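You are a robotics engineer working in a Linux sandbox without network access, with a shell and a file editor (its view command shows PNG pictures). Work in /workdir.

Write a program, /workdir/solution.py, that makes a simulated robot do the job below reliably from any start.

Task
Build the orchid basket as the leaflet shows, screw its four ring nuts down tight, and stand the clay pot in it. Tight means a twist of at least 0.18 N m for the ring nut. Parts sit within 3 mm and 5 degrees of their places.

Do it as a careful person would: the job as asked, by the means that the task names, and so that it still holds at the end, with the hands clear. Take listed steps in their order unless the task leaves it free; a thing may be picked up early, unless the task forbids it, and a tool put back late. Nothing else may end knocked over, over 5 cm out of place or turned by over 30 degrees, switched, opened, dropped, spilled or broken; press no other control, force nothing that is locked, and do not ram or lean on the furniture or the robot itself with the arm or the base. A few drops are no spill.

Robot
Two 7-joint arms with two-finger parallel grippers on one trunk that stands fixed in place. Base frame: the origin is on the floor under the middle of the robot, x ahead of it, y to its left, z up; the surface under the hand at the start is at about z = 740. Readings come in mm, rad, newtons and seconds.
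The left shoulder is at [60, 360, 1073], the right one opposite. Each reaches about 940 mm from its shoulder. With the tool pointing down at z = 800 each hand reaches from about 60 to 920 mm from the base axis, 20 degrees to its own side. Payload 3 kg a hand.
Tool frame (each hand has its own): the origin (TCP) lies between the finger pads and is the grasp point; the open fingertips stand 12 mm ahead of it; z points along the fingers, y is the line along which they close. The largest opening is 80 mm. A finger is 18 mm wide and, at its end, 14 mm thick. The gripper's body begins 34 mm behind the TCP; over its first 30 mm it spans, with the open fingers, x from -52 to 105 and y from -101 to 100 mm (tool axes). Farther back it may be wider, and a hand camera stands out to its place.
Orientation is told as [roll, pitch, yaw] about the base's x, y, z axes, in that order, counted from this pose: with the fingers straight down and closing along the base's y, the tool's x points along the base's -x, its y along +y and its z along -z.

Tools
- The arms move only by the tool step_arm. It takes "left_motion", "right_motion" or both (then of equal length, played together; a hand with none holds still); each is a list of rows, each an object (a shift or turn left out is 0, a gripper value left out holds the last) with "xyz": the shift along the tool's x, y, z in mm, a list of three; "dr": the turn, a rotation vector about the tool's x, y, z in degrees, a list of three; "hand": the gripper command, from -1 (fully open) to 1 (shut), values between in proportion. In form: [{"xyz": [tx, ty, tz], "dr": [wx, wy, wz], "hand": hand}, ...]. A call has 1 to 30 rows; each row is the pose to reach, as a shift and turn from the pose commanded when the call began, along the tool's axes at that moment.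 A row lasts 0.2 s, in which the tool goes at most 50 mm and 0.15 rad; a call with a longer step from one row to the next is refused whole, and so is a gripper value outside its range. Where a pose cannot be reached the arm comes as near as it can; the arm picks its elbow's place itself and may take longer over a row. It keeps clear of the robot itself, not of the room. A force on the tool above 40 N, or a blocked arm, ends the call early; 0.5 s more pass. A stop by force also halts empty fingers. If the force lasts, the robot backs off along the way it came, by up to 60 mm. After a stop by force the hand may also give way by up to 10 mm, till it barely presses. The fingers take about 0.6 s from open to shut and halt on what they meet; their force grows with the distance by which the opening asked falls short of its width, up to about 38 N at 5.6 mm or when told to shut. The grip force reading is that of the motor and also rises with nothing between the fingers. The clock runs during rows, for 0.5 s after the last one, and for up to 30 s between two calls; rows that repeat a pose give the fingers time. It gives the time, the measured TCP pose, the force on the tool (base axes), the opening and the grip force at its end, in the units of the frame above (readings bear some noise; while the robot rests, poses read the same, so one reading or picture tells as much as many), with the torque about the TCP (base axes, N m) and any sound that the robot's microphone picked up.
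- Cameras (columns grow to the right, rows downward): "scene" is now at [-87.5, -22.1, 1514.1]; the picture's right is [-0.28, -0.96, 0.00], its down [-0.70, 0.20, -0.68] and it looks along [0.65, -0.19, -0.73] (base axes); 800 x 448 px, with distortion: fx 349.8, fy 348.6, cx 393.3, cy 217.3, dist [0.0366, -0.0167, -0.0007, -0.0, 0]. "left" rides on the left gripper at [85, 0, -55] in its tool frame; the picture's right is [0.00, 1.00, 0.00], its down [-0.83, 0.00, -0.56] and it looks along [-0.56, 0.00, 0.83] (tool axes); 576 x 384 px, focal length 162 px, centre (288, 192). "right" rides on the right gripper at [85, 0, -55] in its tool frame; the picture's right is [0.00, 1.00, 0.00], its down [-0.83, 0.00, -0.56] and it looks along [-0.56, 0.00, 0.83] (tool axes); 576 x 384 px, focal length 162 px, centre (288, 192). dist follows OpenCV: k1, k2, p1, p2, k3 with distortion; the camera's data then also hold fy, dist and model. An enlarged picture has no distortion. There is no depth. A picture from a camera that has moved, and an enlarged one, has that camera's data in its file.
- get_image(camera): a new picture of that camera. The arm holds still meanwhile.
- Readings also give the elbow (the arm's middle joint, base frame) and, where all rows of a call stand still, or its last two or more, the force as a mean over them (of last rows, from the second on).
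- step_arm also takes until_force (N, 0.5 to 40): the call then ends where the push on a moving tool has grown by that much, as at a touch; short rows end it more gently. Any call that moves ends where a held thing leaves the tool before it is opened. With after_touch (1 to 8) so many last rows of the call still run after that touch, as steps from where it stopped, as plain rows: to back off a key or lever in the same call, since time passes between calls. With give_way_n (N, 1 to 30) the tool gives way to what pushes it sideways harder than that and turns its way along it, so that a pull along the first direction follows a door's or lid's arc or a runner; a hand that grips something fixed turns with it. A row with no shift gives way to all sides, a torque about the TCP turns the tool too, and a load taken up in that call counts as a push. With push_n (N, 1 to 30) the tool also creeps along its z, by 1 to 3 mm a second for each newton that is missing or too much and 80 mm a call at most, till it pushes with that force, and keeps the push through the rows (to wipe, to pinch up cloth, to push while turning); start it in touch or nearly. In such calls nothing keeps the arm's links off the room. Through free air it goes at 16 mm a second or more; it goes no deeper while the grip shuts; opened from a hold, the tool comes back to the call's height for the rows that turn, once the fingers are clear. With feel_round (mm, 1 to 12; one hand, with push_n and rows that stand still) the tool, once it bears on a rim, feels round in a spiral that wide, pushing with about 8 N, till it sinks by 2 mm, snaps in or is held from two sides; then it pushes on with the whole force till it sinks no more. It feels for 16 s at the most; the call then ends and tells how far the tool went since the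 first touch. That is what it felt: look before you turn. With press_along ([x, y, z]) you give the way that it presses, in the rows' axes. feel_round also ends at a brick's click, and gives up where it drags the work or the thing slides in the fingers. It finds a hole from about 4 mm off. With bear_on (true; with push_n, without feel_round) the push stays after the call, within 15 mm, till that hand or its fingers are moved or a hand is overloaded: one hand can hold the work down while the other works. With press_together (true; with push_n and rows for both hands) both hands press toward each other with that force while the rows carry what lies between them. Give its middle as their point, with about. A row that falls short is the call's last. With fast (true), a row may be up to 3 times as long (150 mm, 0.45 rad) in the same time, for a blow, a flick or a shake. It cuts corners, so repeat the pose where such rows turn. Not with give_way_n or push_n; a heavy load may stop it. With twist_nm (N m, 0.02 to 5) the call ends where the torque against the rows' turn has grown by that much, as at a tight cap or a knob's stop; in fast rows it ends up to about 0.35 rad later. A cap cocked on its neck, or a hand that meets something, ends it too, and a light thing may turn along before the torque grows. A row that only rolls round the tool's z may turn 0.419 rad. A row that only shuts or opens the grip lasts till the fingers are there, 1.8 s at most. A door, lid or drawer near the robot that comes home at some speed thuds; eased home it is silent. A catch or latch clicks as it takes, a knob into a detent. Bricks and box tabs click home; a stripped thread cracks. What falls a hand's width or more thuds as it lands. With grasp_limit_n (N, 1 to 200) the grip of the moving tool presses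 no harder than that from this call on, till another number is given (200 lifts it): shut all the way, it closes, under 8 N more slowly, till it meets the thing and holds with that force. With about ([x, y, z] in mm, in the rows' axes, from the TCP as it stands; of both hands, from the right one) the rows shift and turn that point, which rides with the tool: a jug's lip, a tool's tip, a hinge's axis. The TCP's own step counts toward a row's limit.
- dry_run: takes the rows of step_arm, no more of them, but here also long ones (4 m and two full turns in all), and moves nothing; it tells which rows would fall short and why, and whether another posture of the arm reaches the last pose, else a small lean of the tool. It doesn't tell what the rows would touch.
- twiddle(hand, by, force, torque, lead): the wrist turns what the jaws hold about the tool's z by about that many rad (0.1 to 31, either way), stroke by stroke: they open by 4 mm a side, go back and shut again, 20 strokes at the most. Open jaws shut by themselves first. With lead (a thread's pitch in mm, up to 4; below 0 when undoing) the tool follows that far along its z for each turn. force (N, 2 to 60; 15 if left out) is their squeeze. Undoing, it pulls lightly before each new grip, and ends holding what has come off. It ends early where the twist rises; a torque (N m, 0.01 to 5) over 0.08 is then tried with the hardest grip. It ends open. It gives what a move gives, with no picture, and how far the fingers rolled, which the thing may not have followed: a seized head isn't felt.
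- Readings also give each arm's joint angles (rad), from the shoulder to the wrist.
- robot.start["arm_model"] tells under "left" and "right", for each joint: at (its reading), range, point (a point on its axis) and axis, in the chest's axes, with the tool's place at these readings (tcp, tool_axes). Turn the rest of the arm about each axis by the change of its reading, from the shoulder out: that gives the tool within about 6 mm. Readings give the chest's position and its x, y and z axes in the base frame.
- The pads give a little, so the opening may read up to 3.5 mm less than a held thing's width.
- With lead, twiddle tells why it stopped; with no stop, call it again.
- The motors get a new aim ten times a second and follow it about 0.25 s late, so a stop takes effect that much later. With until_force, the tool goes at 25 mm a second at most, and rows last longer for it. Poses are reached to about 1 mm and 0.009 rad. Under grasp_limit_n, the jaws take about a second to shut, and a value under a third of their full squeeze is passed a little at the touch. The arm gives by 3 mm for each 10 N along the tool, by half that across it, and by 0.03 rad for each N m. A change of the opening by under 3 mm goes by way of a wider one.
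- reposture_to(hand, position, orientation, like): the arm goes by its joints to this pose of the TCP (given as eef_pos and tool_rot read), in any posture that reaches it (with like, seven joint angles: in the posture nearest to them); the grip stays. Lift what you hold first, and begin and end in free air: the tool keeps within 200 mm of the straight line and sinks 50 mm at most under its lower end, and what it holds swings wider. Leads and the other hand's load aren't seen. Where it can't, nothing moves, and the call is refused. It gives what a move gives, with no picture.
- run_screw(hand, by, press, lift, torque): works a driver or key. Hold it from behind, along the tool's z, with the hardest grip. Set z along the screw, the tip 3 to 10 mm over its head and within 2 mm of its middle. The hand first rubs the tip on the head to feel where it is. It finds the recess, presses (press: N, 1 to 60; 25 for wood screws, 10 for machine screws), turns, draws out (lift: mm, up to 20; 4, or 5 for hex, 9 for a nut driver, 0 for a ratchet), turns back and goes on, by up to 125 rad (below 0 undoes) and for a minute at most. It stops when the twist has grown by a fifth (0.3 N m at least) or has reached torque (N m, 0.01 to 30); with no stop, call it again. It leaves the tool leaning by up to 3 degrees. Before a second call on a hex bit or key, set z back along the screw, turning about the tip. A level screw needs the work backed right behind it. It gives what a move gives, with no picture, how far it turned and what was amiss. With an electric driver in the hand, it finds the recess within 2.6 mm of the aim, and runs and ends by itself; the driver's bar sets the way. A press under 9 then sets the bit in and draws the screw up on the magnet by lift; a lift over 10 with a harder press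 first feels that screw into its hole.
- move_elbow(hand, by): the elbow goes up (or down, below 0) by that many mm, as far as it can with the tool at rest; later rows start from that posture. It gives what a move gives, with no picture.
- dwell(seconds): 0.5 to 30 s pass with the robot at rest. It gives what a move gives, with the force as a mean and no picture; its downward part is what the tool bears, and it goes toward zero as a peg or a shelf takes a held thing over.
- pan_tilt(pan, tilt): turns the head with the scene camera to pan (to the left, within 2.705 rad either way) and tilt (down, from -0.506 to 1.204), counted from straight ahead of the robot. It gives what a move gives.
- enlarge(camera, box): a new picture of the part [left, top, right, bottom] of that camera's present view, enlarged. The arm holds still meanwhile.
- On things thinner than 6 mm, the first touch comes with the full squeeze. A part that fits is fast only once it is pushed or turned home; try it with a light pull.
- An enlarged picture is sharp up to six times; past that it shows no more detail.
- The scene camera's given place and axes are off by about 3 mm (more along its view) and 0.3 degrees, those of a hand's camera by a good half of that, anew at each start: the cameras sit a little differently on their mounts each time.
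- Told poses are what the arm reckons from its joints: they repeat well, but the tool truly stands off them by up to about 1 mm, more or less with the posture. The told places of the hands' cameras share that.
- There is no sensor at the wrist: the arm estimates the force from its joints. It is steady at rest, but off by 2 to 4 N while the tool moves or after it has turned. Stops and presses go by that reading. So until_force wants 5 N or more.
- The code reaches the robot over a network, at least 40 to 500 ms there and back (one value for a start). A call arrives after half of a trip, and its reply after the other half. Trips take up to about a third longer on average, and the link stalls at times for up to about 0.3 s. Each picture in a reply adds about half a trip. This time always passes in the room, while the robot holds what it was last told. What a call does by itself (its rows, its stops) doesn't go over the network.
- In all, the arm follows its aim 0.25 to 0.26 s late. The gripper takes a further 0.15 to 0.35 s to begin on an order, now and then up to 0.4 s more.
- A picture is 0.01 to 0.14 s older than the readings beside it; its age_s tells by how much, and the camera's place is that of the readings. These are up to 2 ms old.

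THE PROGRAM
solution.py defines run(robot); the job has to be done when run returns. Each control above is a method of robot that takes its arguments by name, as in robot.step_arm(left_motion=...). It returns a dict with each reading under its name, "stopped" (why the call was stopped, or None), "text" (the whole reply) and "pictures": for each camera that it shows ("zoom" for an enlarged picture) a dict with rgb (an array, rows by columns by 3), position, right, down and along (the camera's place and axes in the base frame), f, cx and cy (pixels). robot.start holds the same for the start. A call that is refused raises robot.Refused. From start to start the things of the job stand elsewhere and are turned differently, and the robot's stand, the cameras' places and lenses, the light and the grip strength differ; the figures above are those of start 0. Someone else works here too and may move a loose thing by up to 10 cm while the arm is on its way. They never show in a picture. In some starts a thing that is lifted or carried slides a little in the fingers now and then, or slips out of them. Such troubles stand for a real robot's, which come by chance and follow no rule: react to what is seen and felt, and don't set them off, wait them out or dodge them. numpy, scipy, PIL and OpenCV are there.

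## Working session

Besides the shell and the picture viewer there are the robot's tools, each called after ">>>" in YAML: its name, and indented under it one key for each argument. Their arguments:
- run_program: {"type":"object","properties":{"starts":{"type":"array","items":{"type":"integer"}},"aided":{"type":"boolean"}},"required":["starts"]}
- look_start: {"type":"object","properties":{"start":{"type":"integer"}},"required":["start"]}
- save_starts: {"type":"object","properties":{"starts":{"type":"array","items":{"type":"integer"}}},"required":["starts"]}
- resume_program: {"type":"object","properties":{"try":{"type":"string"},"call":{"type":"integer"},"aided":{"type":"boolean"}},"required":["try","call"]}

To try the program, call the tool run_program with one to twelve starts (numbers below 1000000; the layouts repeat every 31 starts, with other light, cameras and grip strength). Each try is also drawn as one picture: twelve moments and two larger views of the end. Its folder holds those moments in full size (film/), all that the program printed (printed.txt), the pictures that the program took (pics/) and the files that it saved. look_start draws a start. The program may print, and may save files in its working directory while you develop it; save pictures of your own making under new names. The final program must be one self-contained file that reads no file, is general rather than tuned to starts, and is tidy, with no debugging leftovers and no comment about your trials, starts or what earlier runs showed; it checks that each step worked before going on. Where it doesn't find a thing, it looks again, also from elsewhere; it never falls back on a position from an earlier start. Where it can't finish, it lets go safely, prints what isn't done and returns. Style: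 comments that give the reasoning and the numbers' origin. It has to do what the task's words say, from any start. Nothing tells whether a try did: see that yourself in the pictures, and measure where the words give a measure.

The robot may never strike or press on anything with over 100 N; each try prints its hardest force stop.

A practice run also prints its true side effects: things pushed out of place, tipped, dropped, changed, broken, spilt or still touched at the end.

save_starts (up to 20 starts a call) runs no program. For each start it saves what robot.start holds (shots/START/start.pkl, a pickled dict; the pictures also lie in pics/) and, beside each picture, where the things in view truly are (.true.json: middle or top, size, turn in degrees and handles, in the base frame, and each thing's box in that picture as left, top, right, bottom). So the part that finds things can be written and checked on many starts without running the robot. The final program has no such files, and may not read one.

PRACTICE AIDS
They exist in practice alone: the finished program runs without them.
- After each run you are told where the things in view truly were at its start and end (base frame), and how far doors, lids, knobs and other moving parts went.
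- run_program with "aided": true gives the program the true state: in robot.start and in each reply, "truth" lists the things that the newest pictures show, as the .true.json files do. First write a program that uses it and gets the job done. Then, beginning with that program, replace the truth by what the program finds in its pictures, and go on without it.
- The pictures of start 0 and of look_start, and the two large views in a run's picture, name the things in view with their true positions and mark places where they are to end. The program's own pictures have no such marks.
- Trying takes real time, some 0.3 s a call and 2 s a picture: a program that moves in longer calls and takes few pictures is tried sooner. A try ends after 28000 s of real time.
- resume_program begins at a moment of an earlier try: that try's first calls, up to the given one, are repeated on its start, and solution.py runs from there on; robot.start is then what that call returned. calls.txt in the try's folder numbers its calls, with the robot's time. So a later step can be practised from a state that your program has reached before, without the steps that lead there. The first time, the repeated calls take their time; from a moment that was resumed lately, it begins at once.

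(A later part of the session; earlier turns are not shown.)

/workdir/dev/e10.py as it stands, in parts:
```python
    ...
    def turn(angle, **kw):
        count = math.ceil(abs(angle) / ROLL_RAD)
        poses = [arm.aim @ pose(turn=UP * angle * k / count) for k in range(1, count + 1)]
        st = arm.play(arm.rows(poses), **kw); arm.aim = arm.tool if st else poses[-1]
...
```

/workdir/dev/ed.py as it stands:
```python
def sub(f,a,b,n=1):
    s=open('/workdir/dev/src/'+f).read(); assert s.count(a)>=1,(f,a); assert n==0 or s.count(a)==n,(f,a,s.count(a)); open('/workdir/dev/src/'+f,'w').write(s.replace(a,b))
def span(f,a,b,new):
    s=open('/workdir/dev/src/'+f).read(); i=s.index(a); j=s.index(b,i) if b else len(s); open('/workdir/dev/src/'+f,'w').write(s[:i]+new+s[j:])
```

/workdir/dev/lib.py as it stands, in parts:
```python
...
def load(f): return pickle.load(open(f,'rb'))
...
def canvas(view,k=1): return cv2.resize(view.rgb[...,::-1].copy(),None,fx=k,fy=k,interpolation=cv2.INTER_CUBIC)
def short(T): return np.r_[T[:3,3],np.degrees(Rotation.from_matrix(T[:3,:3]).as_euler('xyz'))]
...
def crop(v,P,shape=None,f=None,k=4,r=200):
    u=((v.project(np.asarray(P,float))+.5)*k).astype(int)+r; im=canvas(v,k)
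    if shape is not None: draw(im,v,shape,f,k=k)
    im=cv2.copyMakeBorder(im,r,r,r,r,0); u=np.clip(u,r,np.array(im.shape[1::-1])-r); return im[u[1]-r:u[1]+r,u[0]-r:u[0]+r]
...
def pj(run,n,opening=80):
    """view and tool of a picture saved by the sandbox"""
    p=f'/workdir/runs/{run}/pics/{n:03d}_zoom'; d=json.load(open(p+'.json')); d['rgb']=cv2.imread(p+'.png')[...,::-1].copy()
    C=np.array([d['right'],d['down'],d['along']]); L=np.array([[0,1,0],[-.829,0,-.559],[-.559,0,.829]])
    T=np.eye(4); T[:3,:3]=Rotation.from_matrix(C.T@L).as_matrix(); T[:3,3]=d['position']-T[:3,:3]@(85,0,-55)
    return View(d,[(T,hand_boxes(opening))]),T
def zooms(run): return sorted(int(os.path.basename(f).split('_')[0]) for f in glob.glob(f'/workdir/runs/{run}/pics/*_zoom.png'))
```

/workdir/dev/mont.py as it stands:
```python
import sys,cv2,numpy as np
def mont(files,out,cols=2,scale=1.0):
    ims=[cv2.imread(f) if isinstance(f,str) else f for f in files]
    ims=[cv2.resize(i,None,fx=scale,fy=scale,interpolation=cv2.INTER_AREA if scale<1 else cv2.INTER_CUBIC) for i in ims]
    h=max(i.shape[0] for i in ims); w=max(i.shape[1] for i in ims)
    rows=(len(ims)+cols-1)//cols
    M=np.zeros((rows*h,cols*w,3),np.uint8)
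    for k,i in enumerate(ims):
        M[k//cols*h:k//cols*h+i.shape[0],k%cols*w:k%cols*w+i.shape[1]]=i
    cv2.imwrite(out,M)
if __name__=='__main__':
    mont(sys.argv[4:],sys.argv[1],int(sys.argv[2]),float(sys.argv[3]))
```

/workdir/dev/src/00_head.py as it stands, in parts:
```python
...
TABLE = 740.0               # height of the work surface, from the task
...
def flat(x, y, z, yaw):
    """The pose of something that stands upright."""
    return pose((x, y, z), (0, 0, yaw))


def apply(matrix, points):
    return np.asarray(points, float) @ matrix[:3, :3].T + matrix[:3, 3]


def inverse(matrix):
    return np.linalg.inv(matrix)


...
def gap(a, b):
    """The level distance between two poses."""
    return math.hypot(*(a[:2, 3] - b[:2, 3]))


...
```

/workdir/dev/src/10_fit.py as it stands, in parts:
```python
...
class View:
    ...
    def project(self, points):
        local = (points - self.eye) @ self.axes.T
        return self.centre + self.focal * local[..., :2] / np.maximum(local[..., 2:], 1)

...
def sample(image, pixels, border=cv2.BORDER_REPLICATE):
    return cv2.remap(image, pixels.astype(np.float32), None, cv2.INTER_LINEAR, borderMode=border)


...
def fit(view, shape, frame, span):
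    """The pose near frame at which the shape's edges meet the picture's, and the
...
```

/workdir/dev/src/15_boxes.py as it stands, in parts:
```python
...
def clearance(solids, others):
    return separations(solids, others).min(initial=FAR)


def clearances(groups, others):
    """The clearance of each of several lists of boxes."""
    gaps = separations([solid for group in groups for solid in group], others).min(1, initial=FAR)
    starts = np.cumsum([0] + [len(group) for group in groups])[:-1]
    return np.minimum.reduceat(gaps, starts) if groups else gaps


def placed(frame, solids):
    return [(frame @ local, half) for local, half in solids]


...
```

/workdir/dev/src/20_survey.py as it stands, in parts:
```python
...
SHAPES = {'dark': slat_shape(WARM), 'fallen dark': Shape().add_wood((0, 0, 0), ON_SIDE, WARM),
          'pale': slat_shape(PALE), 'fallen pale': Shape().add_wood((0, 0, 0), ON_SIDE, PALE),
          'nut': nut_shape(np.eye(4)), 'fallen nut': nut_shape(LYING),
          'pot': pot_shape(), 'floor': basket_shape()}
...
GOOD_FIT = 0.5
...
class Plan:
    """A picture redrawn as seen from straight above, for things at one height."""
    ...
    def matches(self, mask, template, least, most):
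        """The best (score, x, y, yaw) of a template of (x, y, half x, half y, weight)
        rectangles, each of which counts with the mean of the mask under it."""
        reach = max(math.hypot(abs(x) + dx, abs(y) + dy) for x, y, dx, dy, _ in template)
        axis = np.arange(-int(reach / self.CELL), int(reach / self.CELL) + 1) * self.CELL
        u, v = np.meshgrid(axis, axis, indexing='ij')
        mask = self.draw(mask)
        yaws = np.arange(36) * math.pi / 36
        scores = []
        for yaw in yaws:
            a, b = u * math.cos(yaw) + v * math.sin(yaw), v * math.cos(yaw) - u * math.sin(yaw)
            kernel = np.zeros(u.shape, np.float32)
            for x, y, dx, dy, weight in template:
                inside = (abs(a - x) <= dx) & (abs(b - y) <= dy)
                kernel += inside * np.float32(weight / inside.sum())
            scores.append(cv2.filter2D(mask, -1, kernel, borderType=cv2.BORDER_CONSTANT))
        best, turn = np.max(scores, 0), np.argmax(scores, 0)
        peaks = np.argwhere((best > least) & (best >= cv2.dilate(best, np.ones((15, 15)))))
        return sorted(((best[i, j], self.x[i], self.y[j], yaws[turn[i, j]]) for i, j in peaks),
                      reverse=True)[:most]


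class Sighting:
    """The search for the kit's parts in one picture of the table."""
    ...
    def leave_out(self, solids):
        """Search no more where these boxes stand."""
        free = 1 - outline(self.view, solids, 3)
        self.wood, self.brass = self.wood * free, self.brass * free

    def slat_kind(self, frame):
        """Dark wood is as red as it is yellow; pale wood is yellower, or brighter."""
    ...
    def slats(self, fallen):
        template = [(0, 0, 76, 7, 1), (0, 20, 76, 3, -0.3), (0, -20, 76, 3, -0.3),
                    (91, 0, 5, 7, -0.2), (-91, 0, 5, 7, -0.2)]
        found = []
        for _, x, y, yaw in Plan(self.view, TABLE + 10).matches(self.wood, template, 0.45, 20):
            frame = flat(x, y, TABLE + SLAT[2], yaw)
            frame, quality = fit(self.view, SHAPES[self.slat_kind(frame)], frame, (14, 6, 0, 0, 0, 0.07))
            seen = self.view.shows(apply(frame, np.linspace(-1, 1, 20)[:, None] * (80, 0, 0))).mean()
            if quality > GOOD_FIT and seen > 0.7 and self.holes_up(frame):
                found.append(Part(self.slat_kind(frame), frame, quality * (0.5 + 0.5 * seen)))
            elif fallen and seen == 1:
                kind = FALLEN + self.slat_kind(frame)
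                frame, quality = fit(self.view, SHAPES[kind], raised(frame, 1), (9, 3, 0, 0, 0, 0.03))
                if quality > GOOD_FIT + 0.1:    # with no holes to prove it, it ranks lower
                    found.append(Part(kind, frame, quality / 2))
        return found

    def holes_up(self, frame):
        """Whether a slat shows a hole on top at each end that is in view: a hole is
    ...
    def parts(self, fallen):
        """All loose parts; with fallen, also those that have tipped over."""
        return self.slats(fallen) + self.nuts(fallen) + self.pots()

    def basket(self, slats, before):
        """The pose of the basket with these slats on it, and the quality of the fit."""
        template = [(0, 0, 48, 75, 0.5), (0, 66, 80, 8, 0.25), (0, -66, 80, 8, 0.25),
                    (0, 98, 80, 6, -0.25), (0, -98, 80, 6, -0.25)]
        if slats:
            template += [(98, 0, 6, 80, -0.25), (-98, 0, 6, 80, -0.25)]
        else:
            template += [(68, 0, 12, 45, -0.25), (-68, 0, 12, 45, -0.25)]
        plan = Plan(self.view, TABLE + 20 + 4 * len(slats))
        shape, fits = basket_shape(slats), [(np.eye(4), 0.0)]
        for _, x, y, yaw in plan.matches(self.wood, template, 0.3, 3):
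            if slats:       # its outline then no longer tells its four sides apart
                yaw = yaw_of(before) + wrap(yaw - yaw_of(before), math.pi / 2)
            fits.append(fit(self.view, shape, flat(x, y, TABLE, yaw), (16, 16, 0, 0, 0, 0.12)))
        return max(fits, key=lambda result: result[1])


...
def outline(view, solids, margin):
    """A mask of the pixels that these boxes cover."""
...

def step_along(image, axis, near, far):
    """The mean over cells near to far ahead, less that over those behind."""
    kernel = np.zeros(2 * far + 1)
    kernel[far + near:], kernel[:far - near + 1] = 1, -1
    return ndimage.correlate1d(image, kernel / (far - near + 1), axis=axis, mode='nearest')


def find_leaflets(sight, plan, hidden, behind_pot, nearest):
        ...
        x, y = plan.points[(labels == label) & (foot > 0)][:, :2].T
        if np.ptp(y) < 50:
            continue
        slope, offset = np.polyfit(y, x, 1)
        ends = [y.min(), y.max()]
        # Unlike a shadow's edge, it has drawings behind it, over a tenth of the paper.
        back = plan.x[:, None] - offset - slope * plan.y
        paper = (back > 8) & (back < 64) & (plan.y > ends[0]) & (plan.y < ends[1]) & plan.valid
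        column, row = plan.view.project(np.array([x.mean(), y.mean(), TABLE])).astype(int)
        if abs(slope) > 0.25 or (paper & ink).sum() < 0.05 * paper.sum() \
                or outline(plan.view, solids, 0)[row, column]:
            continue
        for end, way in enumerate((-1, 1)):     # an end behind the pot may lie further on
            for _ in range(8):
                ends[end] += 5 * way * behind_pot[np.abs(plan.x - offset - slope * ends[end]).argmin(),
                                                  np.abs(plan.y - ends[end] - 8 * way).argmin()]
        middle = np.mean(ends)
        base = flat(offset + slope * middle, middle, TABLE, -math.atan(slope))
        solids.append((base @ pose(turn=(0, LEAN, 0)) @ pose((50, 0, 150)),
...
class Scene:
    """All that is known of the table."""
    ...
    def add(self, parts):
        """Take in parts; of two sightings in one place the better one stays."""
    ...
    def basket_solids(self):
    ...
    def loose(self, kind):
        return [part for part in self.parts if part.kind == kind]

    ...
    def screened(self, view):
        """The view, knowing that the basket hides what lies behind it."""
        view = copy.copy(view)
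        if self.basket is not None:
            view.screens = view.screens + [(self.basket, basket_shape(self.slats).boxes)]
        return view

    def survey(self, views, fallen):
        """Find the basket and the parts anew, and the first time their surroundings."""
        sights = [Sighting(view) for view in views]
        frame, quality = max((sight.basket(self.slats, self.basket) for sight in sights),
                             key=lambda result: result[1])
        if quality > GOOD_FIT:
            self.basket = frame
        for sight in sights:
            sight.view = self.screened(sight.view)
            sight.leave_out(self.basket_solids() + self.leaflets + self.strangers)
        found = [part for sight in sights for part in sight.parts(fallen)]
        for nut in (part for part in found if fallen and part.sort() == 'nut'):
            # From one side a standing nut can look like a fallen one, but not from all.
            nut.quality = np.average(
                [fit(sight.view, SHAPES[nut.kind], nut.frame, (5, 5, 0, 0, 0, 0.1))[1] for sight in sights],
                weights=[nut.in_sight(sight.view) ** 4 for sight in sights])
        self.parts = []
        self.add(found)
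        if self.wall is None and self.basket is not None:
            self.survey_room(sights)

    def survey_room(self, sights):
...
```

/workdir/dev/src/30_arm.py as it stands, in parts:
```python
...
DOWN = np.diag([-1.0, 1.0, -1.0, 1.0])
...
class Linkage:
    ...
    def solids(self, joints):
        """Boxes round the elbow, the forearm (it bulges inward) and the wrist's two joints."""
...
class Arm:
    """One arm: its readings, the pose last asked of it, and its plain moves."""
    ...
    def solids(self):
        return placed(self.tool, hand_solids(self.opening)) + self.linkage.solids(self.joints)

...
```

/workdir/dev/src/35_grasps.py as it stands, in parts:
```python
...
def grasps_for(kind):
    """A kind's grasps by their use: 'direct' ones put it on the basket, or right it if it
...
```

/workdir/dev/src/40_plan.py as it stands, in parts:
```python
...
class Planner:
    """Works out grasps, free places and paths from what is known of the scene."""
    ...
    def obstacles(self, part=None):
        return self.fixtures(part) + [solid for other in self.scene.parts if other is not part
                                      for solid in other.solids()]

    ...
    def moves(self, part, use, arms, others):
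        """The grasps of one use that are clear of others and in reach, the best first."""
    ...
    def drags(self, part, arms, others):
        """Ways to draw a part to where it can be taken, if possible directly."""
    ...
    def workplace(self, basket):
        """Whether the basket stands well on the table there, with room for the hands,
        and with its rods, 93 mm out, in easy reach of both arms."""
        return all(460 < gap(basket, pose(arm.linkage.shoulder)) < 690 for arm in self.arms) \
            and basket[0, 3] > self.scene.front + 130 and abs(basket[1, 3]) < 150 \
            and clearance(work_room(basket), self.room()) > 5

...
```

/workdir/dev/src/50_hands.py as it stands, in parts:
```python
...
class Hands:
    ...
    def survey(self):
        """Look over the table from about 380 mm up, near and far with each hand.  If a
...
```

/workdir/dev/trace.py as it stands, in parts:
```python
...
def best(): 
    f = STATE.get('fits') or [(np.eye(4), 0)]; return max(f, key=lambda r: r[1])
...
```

View /workdir/v/a.png

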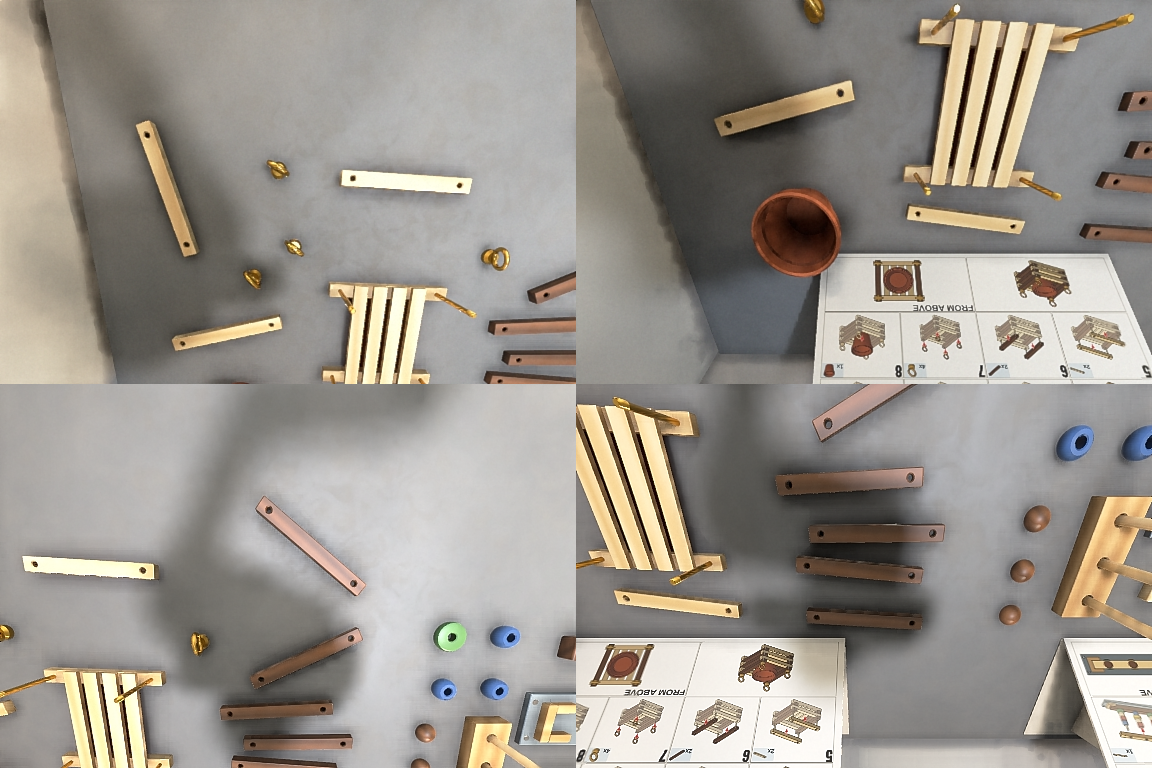

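```bash
cd /workdir/dev; export OMP_NUM_THREADS=1 OPENBLAS_NUM_THREADS=1; cat > t_a.py <<'EOF'
from lib import *
run='036_start176'; Z=zooms(run)
V=[pj(run,n)[0] for n in Z[:4]]
for v in V:
    s=Sighting(v); print('table',s.table)
    for p in s.slats(False):
        pts=apply(p.frame,[(x,y,8) for x in range(-55,56,5) for y in(-4,4)])
        t=np.median(sample(v.tones,v.project(pts)[None])[0]-s.table,0)
        print(p.kind,short(p.frame)[[0,1,5]],round(p.quality,2),t)
EOF
python t_a.py; ls *.py; ls ../shots | wc -l
```

```text
table [5.15 0.05 0.02]
pale [ 442.04 -116.09   86.42] 0.8 [ 0.4   0.03 -0.02]
pale [ 643.44 -349.19  102.62] 0.84 [0.23 0.31 0.1 ]
dark [633.88 101.    92.66] 0.59 [-0.26  0.29  0.26]
dark [633.73 101.12  92.64] 0.59 [-0.26  0.3   0.26]
dark [633.75 101.12  92.58] 0.59 [-0.25  0.3   0.26]
dark [633.75 101.09  92.59] 0.59 [-0.25  0.3   0.26]
dark [633.79 101.04  92.58] 0.59 [-0.26  0.29  0.26]
pale [ 713.18 -128.98   87.67] 0.56 [0.27 0.22 0.04]
pale [ 582.87 -123.93   87.77] 0.71 [0.3  0.16 0.03]
table [4.91 0.04 0.02]
pale [ 769.77 -122.63   82.69] 0.82 [0.38 0.32 0.11]
pale [ 645.5  -349.18  102.79] 0.87 [-0.03  0.39  0.18]
pale [ 582.8  -122.87   87.25] 0.58 [0.43 0.21 0.08]
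pale [ 716.71 -128.46   87.73] 0.66 [0.41 0.26 0.1 ]
dark [790.35  99.43  86.18] 0.44 [-0.23  0.3   0.26]
table [5.22 0.02 0.01]
pale [ 443.13 -112.65   86.46] 0.87 [ 0.33  0.1  -0.01]
dark [684.93 145.17  90.43] 0.9 [-0.32  0.27  0.23]
dark [634.   114.22  92.8 ] 0.86 [-0.66  0.37  0.26]
dark [558.95 154.41 114.7 ] 0.82 [-0.65  0.4   0.28]
pale [ 714.7  -126.5    88.07] 0.58 [0.23 0.28 0.04]
pale [ 583.53 -121.97   87.89] 0.69 [0.22 0.25 0.04]
dark [422.22 161.78  51.91] 0.92 [0.08 0.14 0.17]
table [5.02 0.03 0.01]
pale [ 770.08 -119.33   82.84] 0.86 [0.32 0.37 0.13]
dark [792.14 130.78  86.42] 0.88 [-0.7   0.33  0.24]
dark [726.82 124.73  84.86] 0.74 [-0.65  0.36  0.26]
dark [685.34 144.88  90.55] 0.84 [-0.71  0.33  0.24]
dark [633.85 114.19  92.92] 0.85 [-0.38  0.2   0.2 ]
pale [ 715.94 -126.97   88.11] 0.59 [0.31 0.34 0.12]
pale [834.59 488.8   89.92] 0.49 [ 0.53 -0.   -0.  ]
b2.py
base.py
d1.py
d2.py
d3.py
d4.py
d5.py
d6.py
d7.py
d8.py
dbg.py
dbg2.py
e1.py
e10.py
e2.py
e3.py
e4.py
e5.py
e6.py
e7.py
e8.py
e9.py
ed.py
fake.py
heldset.py
hooks.py
hv.py
inject.py
kin.py
lay.py
lib.py
mock.py
mont.py
nutdata.py
o1.py
t1.py
t2.py
t3.py
t4.py
t5.py
t6.py
t7.py
t8.py
t_a.py
tighttest.py
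top.py
trace.py
x1.py
31
```

```bash
cd /workdir/dev; export OMP_NUM_THREADS=1 OPENBLAS_NUM_THREADS=1; cat > t_a.py <<'EOF'
from lib import *
run='036_start176'; Z=zooms(run)
v=pj(run,Z[0])[0]; s=Sighting(v)
template = [(0, 0, 76, 7, 1), (0, 20, 76, 3, -0.3), (0, -20, 76, 3, -0.3),(91, 0, 5, 7, -0.2), (-91, 0, 5, 7, -0.2)]
ims=[]
for sc,x,y,yaw in Plan(v,TABLE+10).matches(s.wood,template,0.3,40):
    f=flat(x,y,748,yaw); k=s.slat_kind(f); g,q=fit(v,SHAPES[k],f,(14,6,0,0,0,.07))
    print(round(sc,2),round(x),round(y),round(yaw,2),k,short(g)[[0,1,5]],round(q,2),s.holes_up(g))
    if abs(x-454)<30 and y<-380: ims.append(crop(v,g[:3,3],SHAPES[k],g,k=4,r=330))
cv2.imwrite('/workdir/v/a.png',np.hstack(ims[:2]))
EOF
python t_a.py
```

```text
1.0 442 -115 1.48 pale [ 442.04 -116.09   86.42] 0.8 True
0.95 644 -351 1.83 pale [ 643.44 -349.19  102.62] 0.84 True
0.81 634 101 1.57 dark [633.23 110.91  92.66] 0.87 True
0.81 634 99 1.57 dark [633.28 110.89  92.62] 0.88 True
0.81 634 97 1.57 dark [633.3  110.75  92.64] 0.87 True
0.81 634 95 1.57 dark [633.31 110.9   92.58] 0.88 True
0.81 634 93 1.57 dark [633.88 101.    92.66] 0.67 True
0.81 634 91 1.57 dark [633.73 101.12  92.64] 0.68 True
0.81 634 89 1.57 dark [633.75 101.12  92.58] 0.67 True
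0.81 634 87 1.57 dark [633.75 101.09  92.59] 0.67 True
0.81 634 85 1.57 dark [633.79 101.04  92.58] 0.67 True
0.81 720 111 1.57 dark [726.08 121.15  84.85] 0.92 False
0.81 720 109 1.57 dark [726.18 121.16  84.88] 0.9 False
0.81 720 107 1.57 dark [726.21 121.11  84.87] 0.91 False
0.81 720 105 1.57 dark [726.11 121.01  84.98] 0.91 False
0.81 720 103 1.57 dark [726.05 121.01  84.85] 0.91 False
0.81 720 101 1.57 dark [725.03 109.94  84.65] 0.71 False
0.81 720 99 1.57 dark [725.07 110.3   84.56] 0.71 False
0.8 712 -131 1.57 pale [ 713.18 -128.98   87.67] 0.56 True
0.79 582 -125 1.57 pale [ 582.87 -123.93   87.77] 0.71 True
0.76 456 -407 0.26 pale [ 454.48 -409.58   14.8 ] 0.83 True
0.71 684 105 1.48 dark [684.65 122.81  90.25] 0.67 True
0.71 686 127 1.48 dark [684.74 141.39  89.93] 0.89 True
0.61 650 -83 0.0 pale [655.8  -83.68  -0.63] 0.5 False
0.61 650 -167 0.0 pale [ 652.52 -162.55   -2.01] 0.59 False
0.56 610 -11 1.05 pale [604.29 -11.06  60.2 ] 0.32 False
0.55 614 -141 0.96 pale [ 617.32 -134.48   58.4 ] 0.32 False
0.54 682 -113 0.96 pale [ 684.9  -102.57   51.35] 0.26 True
0.54 682 -143 2.09 pale [ 682.83 -138.05  122.56] 0.28 False
0.52 588 -75 1.31 pale [592.48 -74.76  78.99] 0.31 False
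0.52 614 -111 2.09 pale [ 625.9  -123.92  123.56] 0.32 False
0.47 596 85 2.27 dark [590.5   94.42 128.43] 0.41 True
0.47 592 61 1.92 pale [587.79  67.17 114.44] 0.26 False
0.41 560 139 2.01 dark [558.81 150.99 114.49] 0.85 True
0.38 556 43 1.05 pale [557.35  58.43  64.91] 0.27 True
0.37 558 67 1.22 pale [556.33  68.74  71.32] 0.38 True
0.35 540 -349 1.05 pale [ 539.77 -351.56   61.16] 0.24 False
0.35 608 -249 2.09 pale [ 612.65 -254.65  115.71] 0.3 False
0.34 672 -237 0.79 pale [ 676.57 -237.82   44.23] 0.34 True
0.32 498 -13 0.61 pale [495.12  -8.82  35.84] 0.24 False
```

View /workdir/runs/036_start167/film.png

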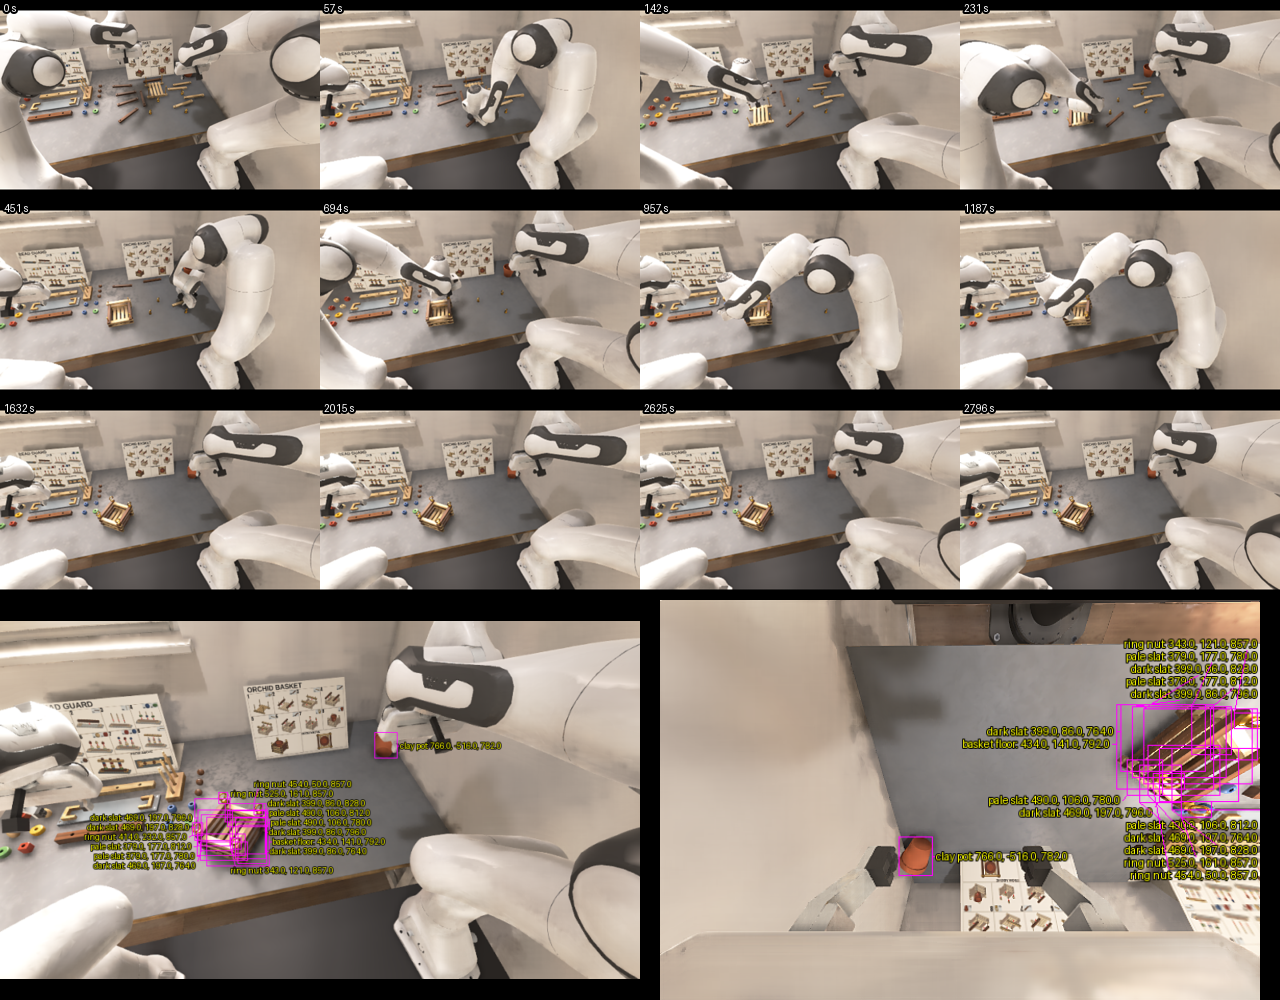

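View /workdir/runs/036_start173/film.png

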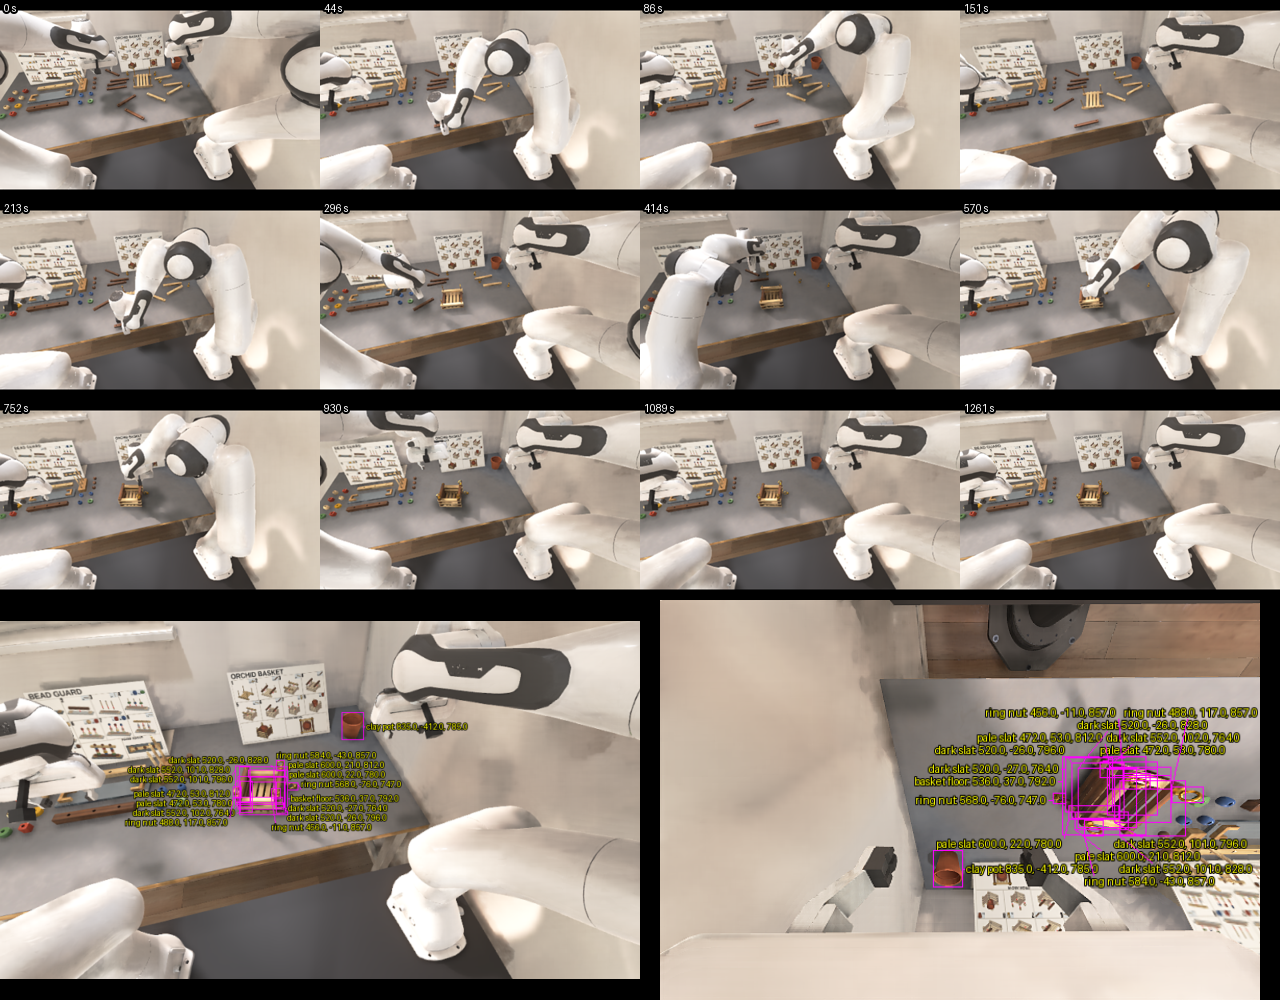

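```bash
cd /workdir/dev; export OMP_NUM_THREADS=1 OPENBLAS_NUM_THREADS=1; cat > t_a.py <<'EOF'
from lib import *
run='036_start167'; Z=zooms(run)
L=[l.split() for l in open(f'../runs/{run}/calls.txt')]
for n in Z:
    if 690<n<800:
        v,T=pj(run,n); print(n,L[n-2][1],short(T@DOWN).round(0).tolist(),round(v.focal))
EOF
python t_a.py | awk 'NR>8' | head -40; cat ../runs/036_start167/printed.txt | head -3
```

```text
747 1483.8 [526.0, 170.0, 904.0, -0.0, -1.0, 126.0] 294
749 1487.8 [347.0, 121.0, 904.0, -0.0, -0.0, -155.0] 215
750 1489.4 [347.0, 121.0, 904.0, -0.0, -0.0, -155.0] 494
764 1517.4 [345.0, 122.0, 860.0, -0.0, -0.0, 87.0] 243
768 1524.6 [345.0, 123.0, 860.0, 0.0, -0.0, 67.0] 278
771 1536.9 [346.0, 122.0, 860.0, 0.0, -0.0, 46.0] 318
774 1541.8 [346.0, 122.0, 860.0, 0.0, -0.0, 25.0] 334
791 1583.2 [346.0, 121.0, 860.0, 0.0, -0.0, -178.0] 162
795 1588.2 [346.0, 121.0, 860.0, -0.0, -0.0, 160.0] 162
798 1594.8 [345.0, 121.0, 860.0, 0.0, -0.0, 138.0] 205
Trying again: the pot part slipped out of the fingers
Trying again: no pot part is to be had
Trying again: no pot part is to be had
```

```bash
cd /workdir/dev; export OMP_NUM_THREADS=1 OPENBLAS_NUM_THREADS=1; cat > t_a.py <<'EOF'
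from lib import *
run='036_start167'; Z=zooms(run)
L=[l.split() for l in open(f'../runs/{run}/calls.txt')]
for n in Z:
    if 800<n<850:
        v,T=pj(run,n); print(n,L[n-2][1],short(T@DOWN).round(0).tolist(),round(v.focal))
for l in L[800:835]: print(' '.join(l),end='; ')
EOF
python t_a.py; grep -c . ../runs/036_start167/calls.txt; cut -d' ' -f4 ../runs/036_start167/calls.txt | sort | uniq -c
```

```text
805 1611.7 [344.0, 121.0, 905.0, 0.0, -0.0, 115.0] 219
807 1616.7 [746.0, -466.0, 891.0, -0.0, -0.0, -105.0] 305
814 1636.7 [500.0, -190.0, 1072.0, 0.0, 17.0, 0.0] 299
816 1640.6 [680.0, -190.0, 1095.0, -0.0, -0.0, 0.0] 299
819 1645.7 [500.0, 200.0, 1074.0, 0.0, 17.0, 0.0] 299
821 1652.5 [680.0, 200.0, 1096.0, 0.0, -0.0, -0.0] 299
824 1657.3 [577.0, -305.0, 1072.0, 0.0, 17.0, 0.0] 299
826 1660.3 [756.0, -306.0, 1095.0, 0.0, -0.0, 0.0] 299
829 1666.9 [575.0, 85.0, 1072.0, 0.0, 17.0, 0.0] 299
831 1677.1 [755.0, 85.0, 1095.0, 0.0, 0.0, -0.0] 299
835 1682.2 [527.0, -290.0, 1071.0, 0.0, 17.0, 0.0] 299
837 1688.2 [706.0, -290.0, 1096.0, 0.0, -0.0, 0.0] 299
840 1691.0 [525.0, 100.0, 1073.0, 0.0, 17.0, 0.0] 299
842 1705.7 [706.0, 100.0, 1095.0, 0.0, 0.0, -0.0] 299
845 1708.5 [555.0, -221.0, 1072.0, 0.0, 17.0, -0.0] 299
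847 1715.5 [735.0, -218.0, 1095.0, -0.0, -0.0, 0.0] 299
801 1608.8 s step_arm; 802 1609.1 s enlarge; 803 1611.3 s step_arm; 804 1611.7 s enlarge; 805 1614.4 s step_arm; 806 1616.7 s step_arm; 807 1617.0 s enlarge; 808 1619.2 s step_arm; 809 1619.6 s enlarge; 810 1631.6 s step_arm; 811 1634.2 s step_arm; 812 1634.6 s enlarge; 813 1636.7 s step_arm; 814 1637.0 s enlarge; 815 1640.6 s step_arm; 816 1643.5 s step_arm; 817 1643.8 s enlarge; 818 1645.7 s step_arm; 819 1646.0 s enlarge; 820 1652.5 s step_arm; 821 1655.0 s step_arm; 822 1655.3 s enlarge; 823 1657.3 s step_arm; 824 1657.7 s enlarge; 825 1660.3 s step_arm; 826 1663.8 s step_arm; 827 1664.1 s enlarge; 828 1666.9 s step_arm; 829 1667.2 s enlarge; 830 1677.1 s step_arm; 831 1679.3 s step_arm; 832 1679.7 s enlarge; 833 1681.9 s step_arm; 834 1682.2 s enlarge; 835 1685.0 s step_arm; 1301
    366 enlarge
     31 reposture_to
    904 step_arm
```

```bash
cd /workdir/dev; export OMP_NUM_THREADS=1 OPENBLAS_NUM_THREADS=1; sed -n '785,812p' ../runs/036_start167/calls.txt | tr '\n' ';'; cat > t_a.py <<'EOF'
from lib import *
run='036_start167'
cv2.imwrite('/workdir/v/a.png',np.vstack([np.hstack([canvas(pj(run,n)[0]) for n in r]) for r in ((807,816),(826,837))]))
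EOF
python t_a.py
```

```text
785 1571.9 s step_arm;786 1574.4 s step_arm;787 1574.7 s enlarge;788 1576.8 s step_arm;789 1577.1 s enlarge;790 1583.2 s step_arm;791 1585.3 s step_arm;792 1585.7 s enlarge;793 1587.9 s step_arm;794 1588.2 s enlarge;795 1591.8 s step_arm;796 1594.5 s step_arm;797 1594.8 s enlarge;798 1596.9 s step_arm;799 1597.2 s enlarge;800 1606.2 s step_arm;801 1608.8 s step_arm;802 1609.1 s enlarge;803 1611.3 s step_arm;804 1611.7 s enlarge;805 1614.4 s step_arm;806 1616.7 s step_arm;807 1617.0 s enlarge;808 1619.2 s step_arm;809 1619.6 s enlarge;810 1631.6 s step_arm;811 1634.2 s step_arm;812 1634.6 s enlarge;
```

View /workdir/v/a.png

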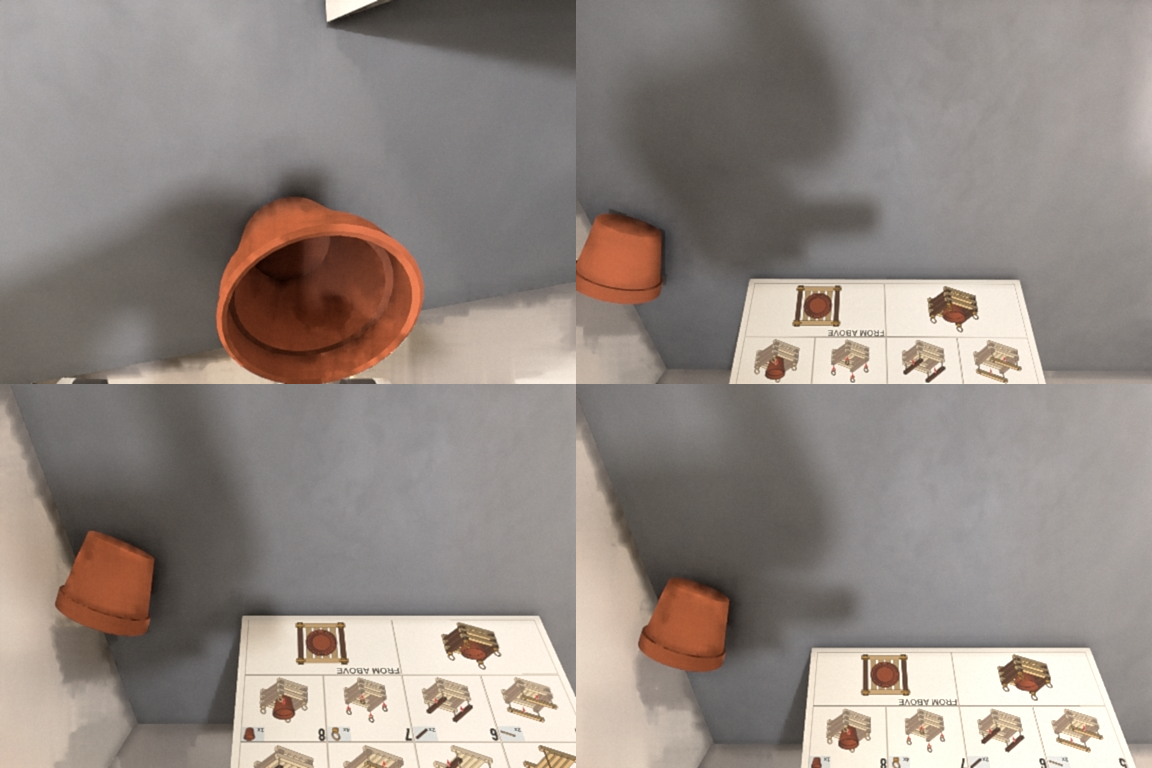

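```bash
cd /workdir/runs; for r in 026 027 028 029 030 031 035 036; do for d in ${r}_start*; do [ -f $d/printed.txt ] && grep -h "slipped\|left the tool\|slid\|did not come down\|not seen in" $d/printed.txt | sed 's/Trying again: the //; s/ arm did not arrive (stopped in//; s/(.*//; s/part //; s/of the fingers//; s/on the table//' | tr '\n' '|' | sed "s/^/$d: /; s/$/\n/"; done; done | cut -c1-220; ls -d 02[6-9]_* 03*_* | cut -d_ -f1 | uniq -c | tr '\n' ' '
```

```text
029_start102: floor slipped out |
029_start106: right row 8 |
029_start111: nut is not seen in the hand|nut did not come down |nut did not come down |nut did not come down |nut did not come down |nut slipped out |While clearing away: the right elbow did not swing |
030_start114: nut did not come down |
030_start118: pale is not seen in the hand|nut has slid in the fingers|
031_start124: nut has slid in the fingers|right row 12 |fallen nut slipped out |nut did not come down |right row 17 |
031_start126: pale is not seen in the hand|
031_start129: pale is not seen in the hand|nut has slid in the fingers|
031_start143: nut did not come down |nut did not come down |
035_start162: nut slipped out |slat has slid in the fingers|nut has slid in the fingers|
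035_start163: nut did not come down |nut did not come down |
035_start166: nut did not come down |right row 11 |nut did not come down |
036_start167: pot slipped out |
036_start169: right row 9 |nut did not come down |
036_start173: floor slipped out |right row 24 |
036_start177: floor did not come down |floor did not come down |
      1 026       1 027       1 028      12 029      12 030      12 031       1 032       1 033       1 034      12 035      12 036 
```

```bash
cd /workdir/dev; export OMP_NUM_THREADS=1 OPENBLAS_NUM_THREADS=1; cat inject.py; cat > t_a.py <<'EOF'
from lib import *
run='036_start173'; Z=zooms(run)
V=[pj(run,n)[0] for n in Z[:4]]
S=Scene(); S.survey(V,False)
S.basket=flat(536,37,740,math.radians(-104)); S.slats=[(l,s) for l in range(5) for s in(-1,1)]; S.nuts=[0,1,2]
V=[pj(run,n)[0] for n in Z[-4:]]
S.survey(V,True); print(short(S.basket),S.wall,S.front)
for p in S.parts: print(p.kind,short(p.frame)[[0,1,5]],round(p.quality,2),clearance(p.solids(),S.basket_solids()))
pickle.dump(S.__dict__|{'parts':[(p.kind,p.frame) for p in S.parts]},open('/workdir/v/s173.pkl','wb'))
class R: start=load('/workdir/shots/18/start.pkl')
A=[Arm(R,s) for s in('right','left')]; P=Planner(S,A)
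p=S.loose('fallen nut')[0]; o=P.obstacles(p)
for use in ('direct','other','press'):
    G=grasps_for(p.kind)[use]; g=clearances([x.solids for x in G],placed(inverse(p.frame),o)); print(use,len(G),(g>.5).sum(),g.max(),len(list(P.moves(p,use,A,o))))
print(list(P.drags(p,A,o))[:1])
im=[crop(v,p.frame[:3,3],k=3,r=250) for v in V[:2]]; cv2.imwrite('/workdir/v/a.png',np.hstack(im))
EOF
python t_a.py
```

```text
# ======== fault injection (development only)
_run2 = run
def run(robot):
    seed = int(abs(sum(robot.start['left_eef_pos']) + sum(robot.start['head pan, tilt']) * 1000) * 10) if 'head pan, tilt' in robot.start else int(robot.start['pictures']['scene']['rgb'][::7, ::7].sum())
    rng = np.random.default_rng(seed); mode = MODES[seed % len(MODES)]
    drops = {'slat': set(rng.choice(10, 3, replace=False).tolist()), 'nut': set()}[mode]; ndrops = {0, 2} if mode == 'nut' else {3}
    log('mode', mode, drops, ndrops)
    play, go, tip, fetch = Arm.play, Hands.go, Job.rod_tip, Hands.fetch
    def fetch2(self, kind):
        arm = fetch(self, kind); S = self.scene
        n, D = (len(S.nuts), ndrops) if kind == 'nut' else (len(S.slats), drops)
        STATE['armed'] = kind != 'pot' and n in D; D.discard(n)
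        STATE['offset'] = np.append(OFFSET * np.array([math.cos(seed), math.sin(seed)]), 0) * (kind == 'nut' and n == 1)
        return arm
    def play2(self, rows, **o):
        if STATE.get('armed') and self.part and len(rows) > 3 and not o:
            STATE['armed'] = False; k = int(rng.integers(0, len(rows) - 1)); rows = [dict(r) for r in rows[:k + 4]]
            rows[k]['hand'] = 1 - (self.opening + 8) / 40; play(self, rows); play(self, [{'hand': 1}])
            log(STATE['spy'].n, 'DROP', self.part.kind, k, short(self.tool), 'basket', short(STATE['job'].scene.basket)[[0, 1, 5]], len(STATE['job'].scene.slats)); return 'dropped'
        return play(self, rows, **o)
    enter = Job.enter_rod
    def enter2(self, arm, rod):
        Job.rod_tip = lambda s, r: tip(s, r) + STATE.get('offset', 0)
        try: r = enter(self, arm, rod)
        finally: Job.rod_tip = tip
        log(STATE['spy'].n, '   enter', r, STATE.get('offset'), 'held', short(arm.held @ DOWN)[:3], 'foot', ((arm.tool @ arm.held)[:3, 3] - tip(self, rod)).round(1)); return r
    def skip(self):
        rod = next(rod for rod in self.scene.nuts if rod not in self.down); self.find_nut(rod); self.down.add(rod)
    Arm.play, Hands.fetch, Job.enter_rod, Job.run_down = play2, fetch2, enter2, skip
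    _run2(robot)
[ 534.9    38.44  740.     -0.      0.   -104.39] -527.314079955527 278.7821470916225
pot [ 837.38 -412.87    0.  ] 0.75 60.0
fallen nut [572.24 -75.05  59.97] 0.74 0.6666362670824881
direct 1 0 -39.53563468667184 0
other 90 0 -12.293882188766958 0
press 180 0 -8.689360939587313 0
[]
```

```bash
cd /workdir/dev; cat > t_e.py <<'EOF'
from ed import *
# ---- survey
sub('20_survey.py', """        return sorted(((best[i, j], self.x[i], self.y[j], yaws[turn[i, j]]) for i, j in peaks),
                      reverse=True)[:most]
""", """        found = []
        for i, j in sorted(peaks, key=lambda peak: -best[peak[0], peak[1]]):
            # A flat peak is many cells wide, and must count only once.
            if all(math.hypot(self.x[i] - x, self.y[j] - y) > 14 for x, y, _ in found):
                found.append((self.x[i], self.y[j], yaws[turn[i, j]]))
        return found[:most]
""")
sub('20_survey.py', 'The best (score, x, y, yaw) of a template', 'The best (x, y, yaw) of a template')
sub('20_survey.py', "for _, x, y, yaw in Plan(self.view, TABLE + 10).matches(self.wood, template, 0.45, 20):", "for x, y, yaw in Plan(self.view, TABLE + 10).matches(self.wood, template, 0.45, 24):")
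sub('20_survey.py', "for _, x, y, yaw in plan.matches(", "for x, y, yaw in plan.matches(")
sub('20_survey.py', """        for sight in sights:
            sight.view = self.screened(sight.view)
            sight.leave_out(self.basket_solids() + self.leaflets + self.strangers)
        found = [part for sight in sights for part in sight.parts(fallen)]
""", """        found = []
        for sight in sights:
            sight.view = self.screened(sight.view)
            sight.leave_out(self.basket_solids() + self.leaflets)
            # What was taken for a stranger is ours only if it fits beyond doubt.
            found += [part for part in sight.parts(fallen) if part.quality > GOOD_FIT + 0.2
                      or not covers(sight.view, self.strangers, part.frame[:3, 3])]
""")
sub('20_survey.py', """        self.add(found)
        if self.wall is None""", """        self.add(found)
        self.strangers = [(frame, half) for frame, half in self.strangers
                          if all(gap(frame, part.frame) > 20 for part in self.parts)]
        if self.wall is None""")
sub('20_survey.py', """def step_along(image""", """def covers(view, solids, point):
    \"\"\"Whether a point lies within the outline of these boxes.\"\"\"
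    return sample(outline(view, solids, 3), view.project(point)[None, None])[0, 0] > 0


def step_along(image""")
sub('20_survey.py', """        column, row = plan.view.project(np.array([x.mean(), y.mean(), TABLE])).astype(int)
""", "")
sub('20_survey.py', "or outline(plan.view, solids, 0)[row, column]:", "or covers(plan.view, solids, np.array([x.mean(), y.mean(), TABLE])):")
EOF
python t_e.py; grep -n "def same_place" -A4 src/20_survey.py; ls ../runs/0{13,16,17}_start*/survey.pkl | wc -l; cat t8.py | head -40; ls /workdir/v/sc*.pkl | wc -l; grep -l "sc{" *.py
```

```text
412:def same_place(part, other):
413-    """Whether two sightings overlap, so that they cannot both be true."""
414-    return clearance(part.solids(), other.solids()) < -4
415-
416-
31
import lib
from lib import *
S=surveys()
for l in (0,17,21,29,8,24):
    print(l); lib.DEBUG=True
    V=[View(d['pic']) for d in load(S[l])]; sc=Scene(); d=load(f'/workdir/v/sc{l}.pkl'); sc.basket=d['basket']; sc.parts=[Part(*p) for p in d['parts']]
    sc.survey_room([Sighting(v) for v in V])
    F,h=max(sc.leaflets,key=lambda s:s[1][1]); base=F@inverse(pose(turn=(0,LEAN,0))@pose((50,0,150))); r=[]
    for lean in np.arange(0,.6,.02):
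        y,z=np.meshgrid(np.arange(-200,200,2.),np.arange(10,250,2.)); P=apply(base@pose(turn=(0,lean,0)),np.dstack([0*y,y,z])); ok=V[2].shows(P.reshape(-1,3))&V[3].shows(P.reshape(-1,3))
        a,b=[cv2.GaussianBlur(sample(v.tones[...,1],v.project(P)),(0,0),2).ravel()[ok] for v in V[2:]]; r.append((np.corrcoef(a,b)[0,1],lean))
    print(' lean',np.round(max(r),2))
45
d1.py
fake.py
mock.py
t5.py
t7.py
t8.py
```

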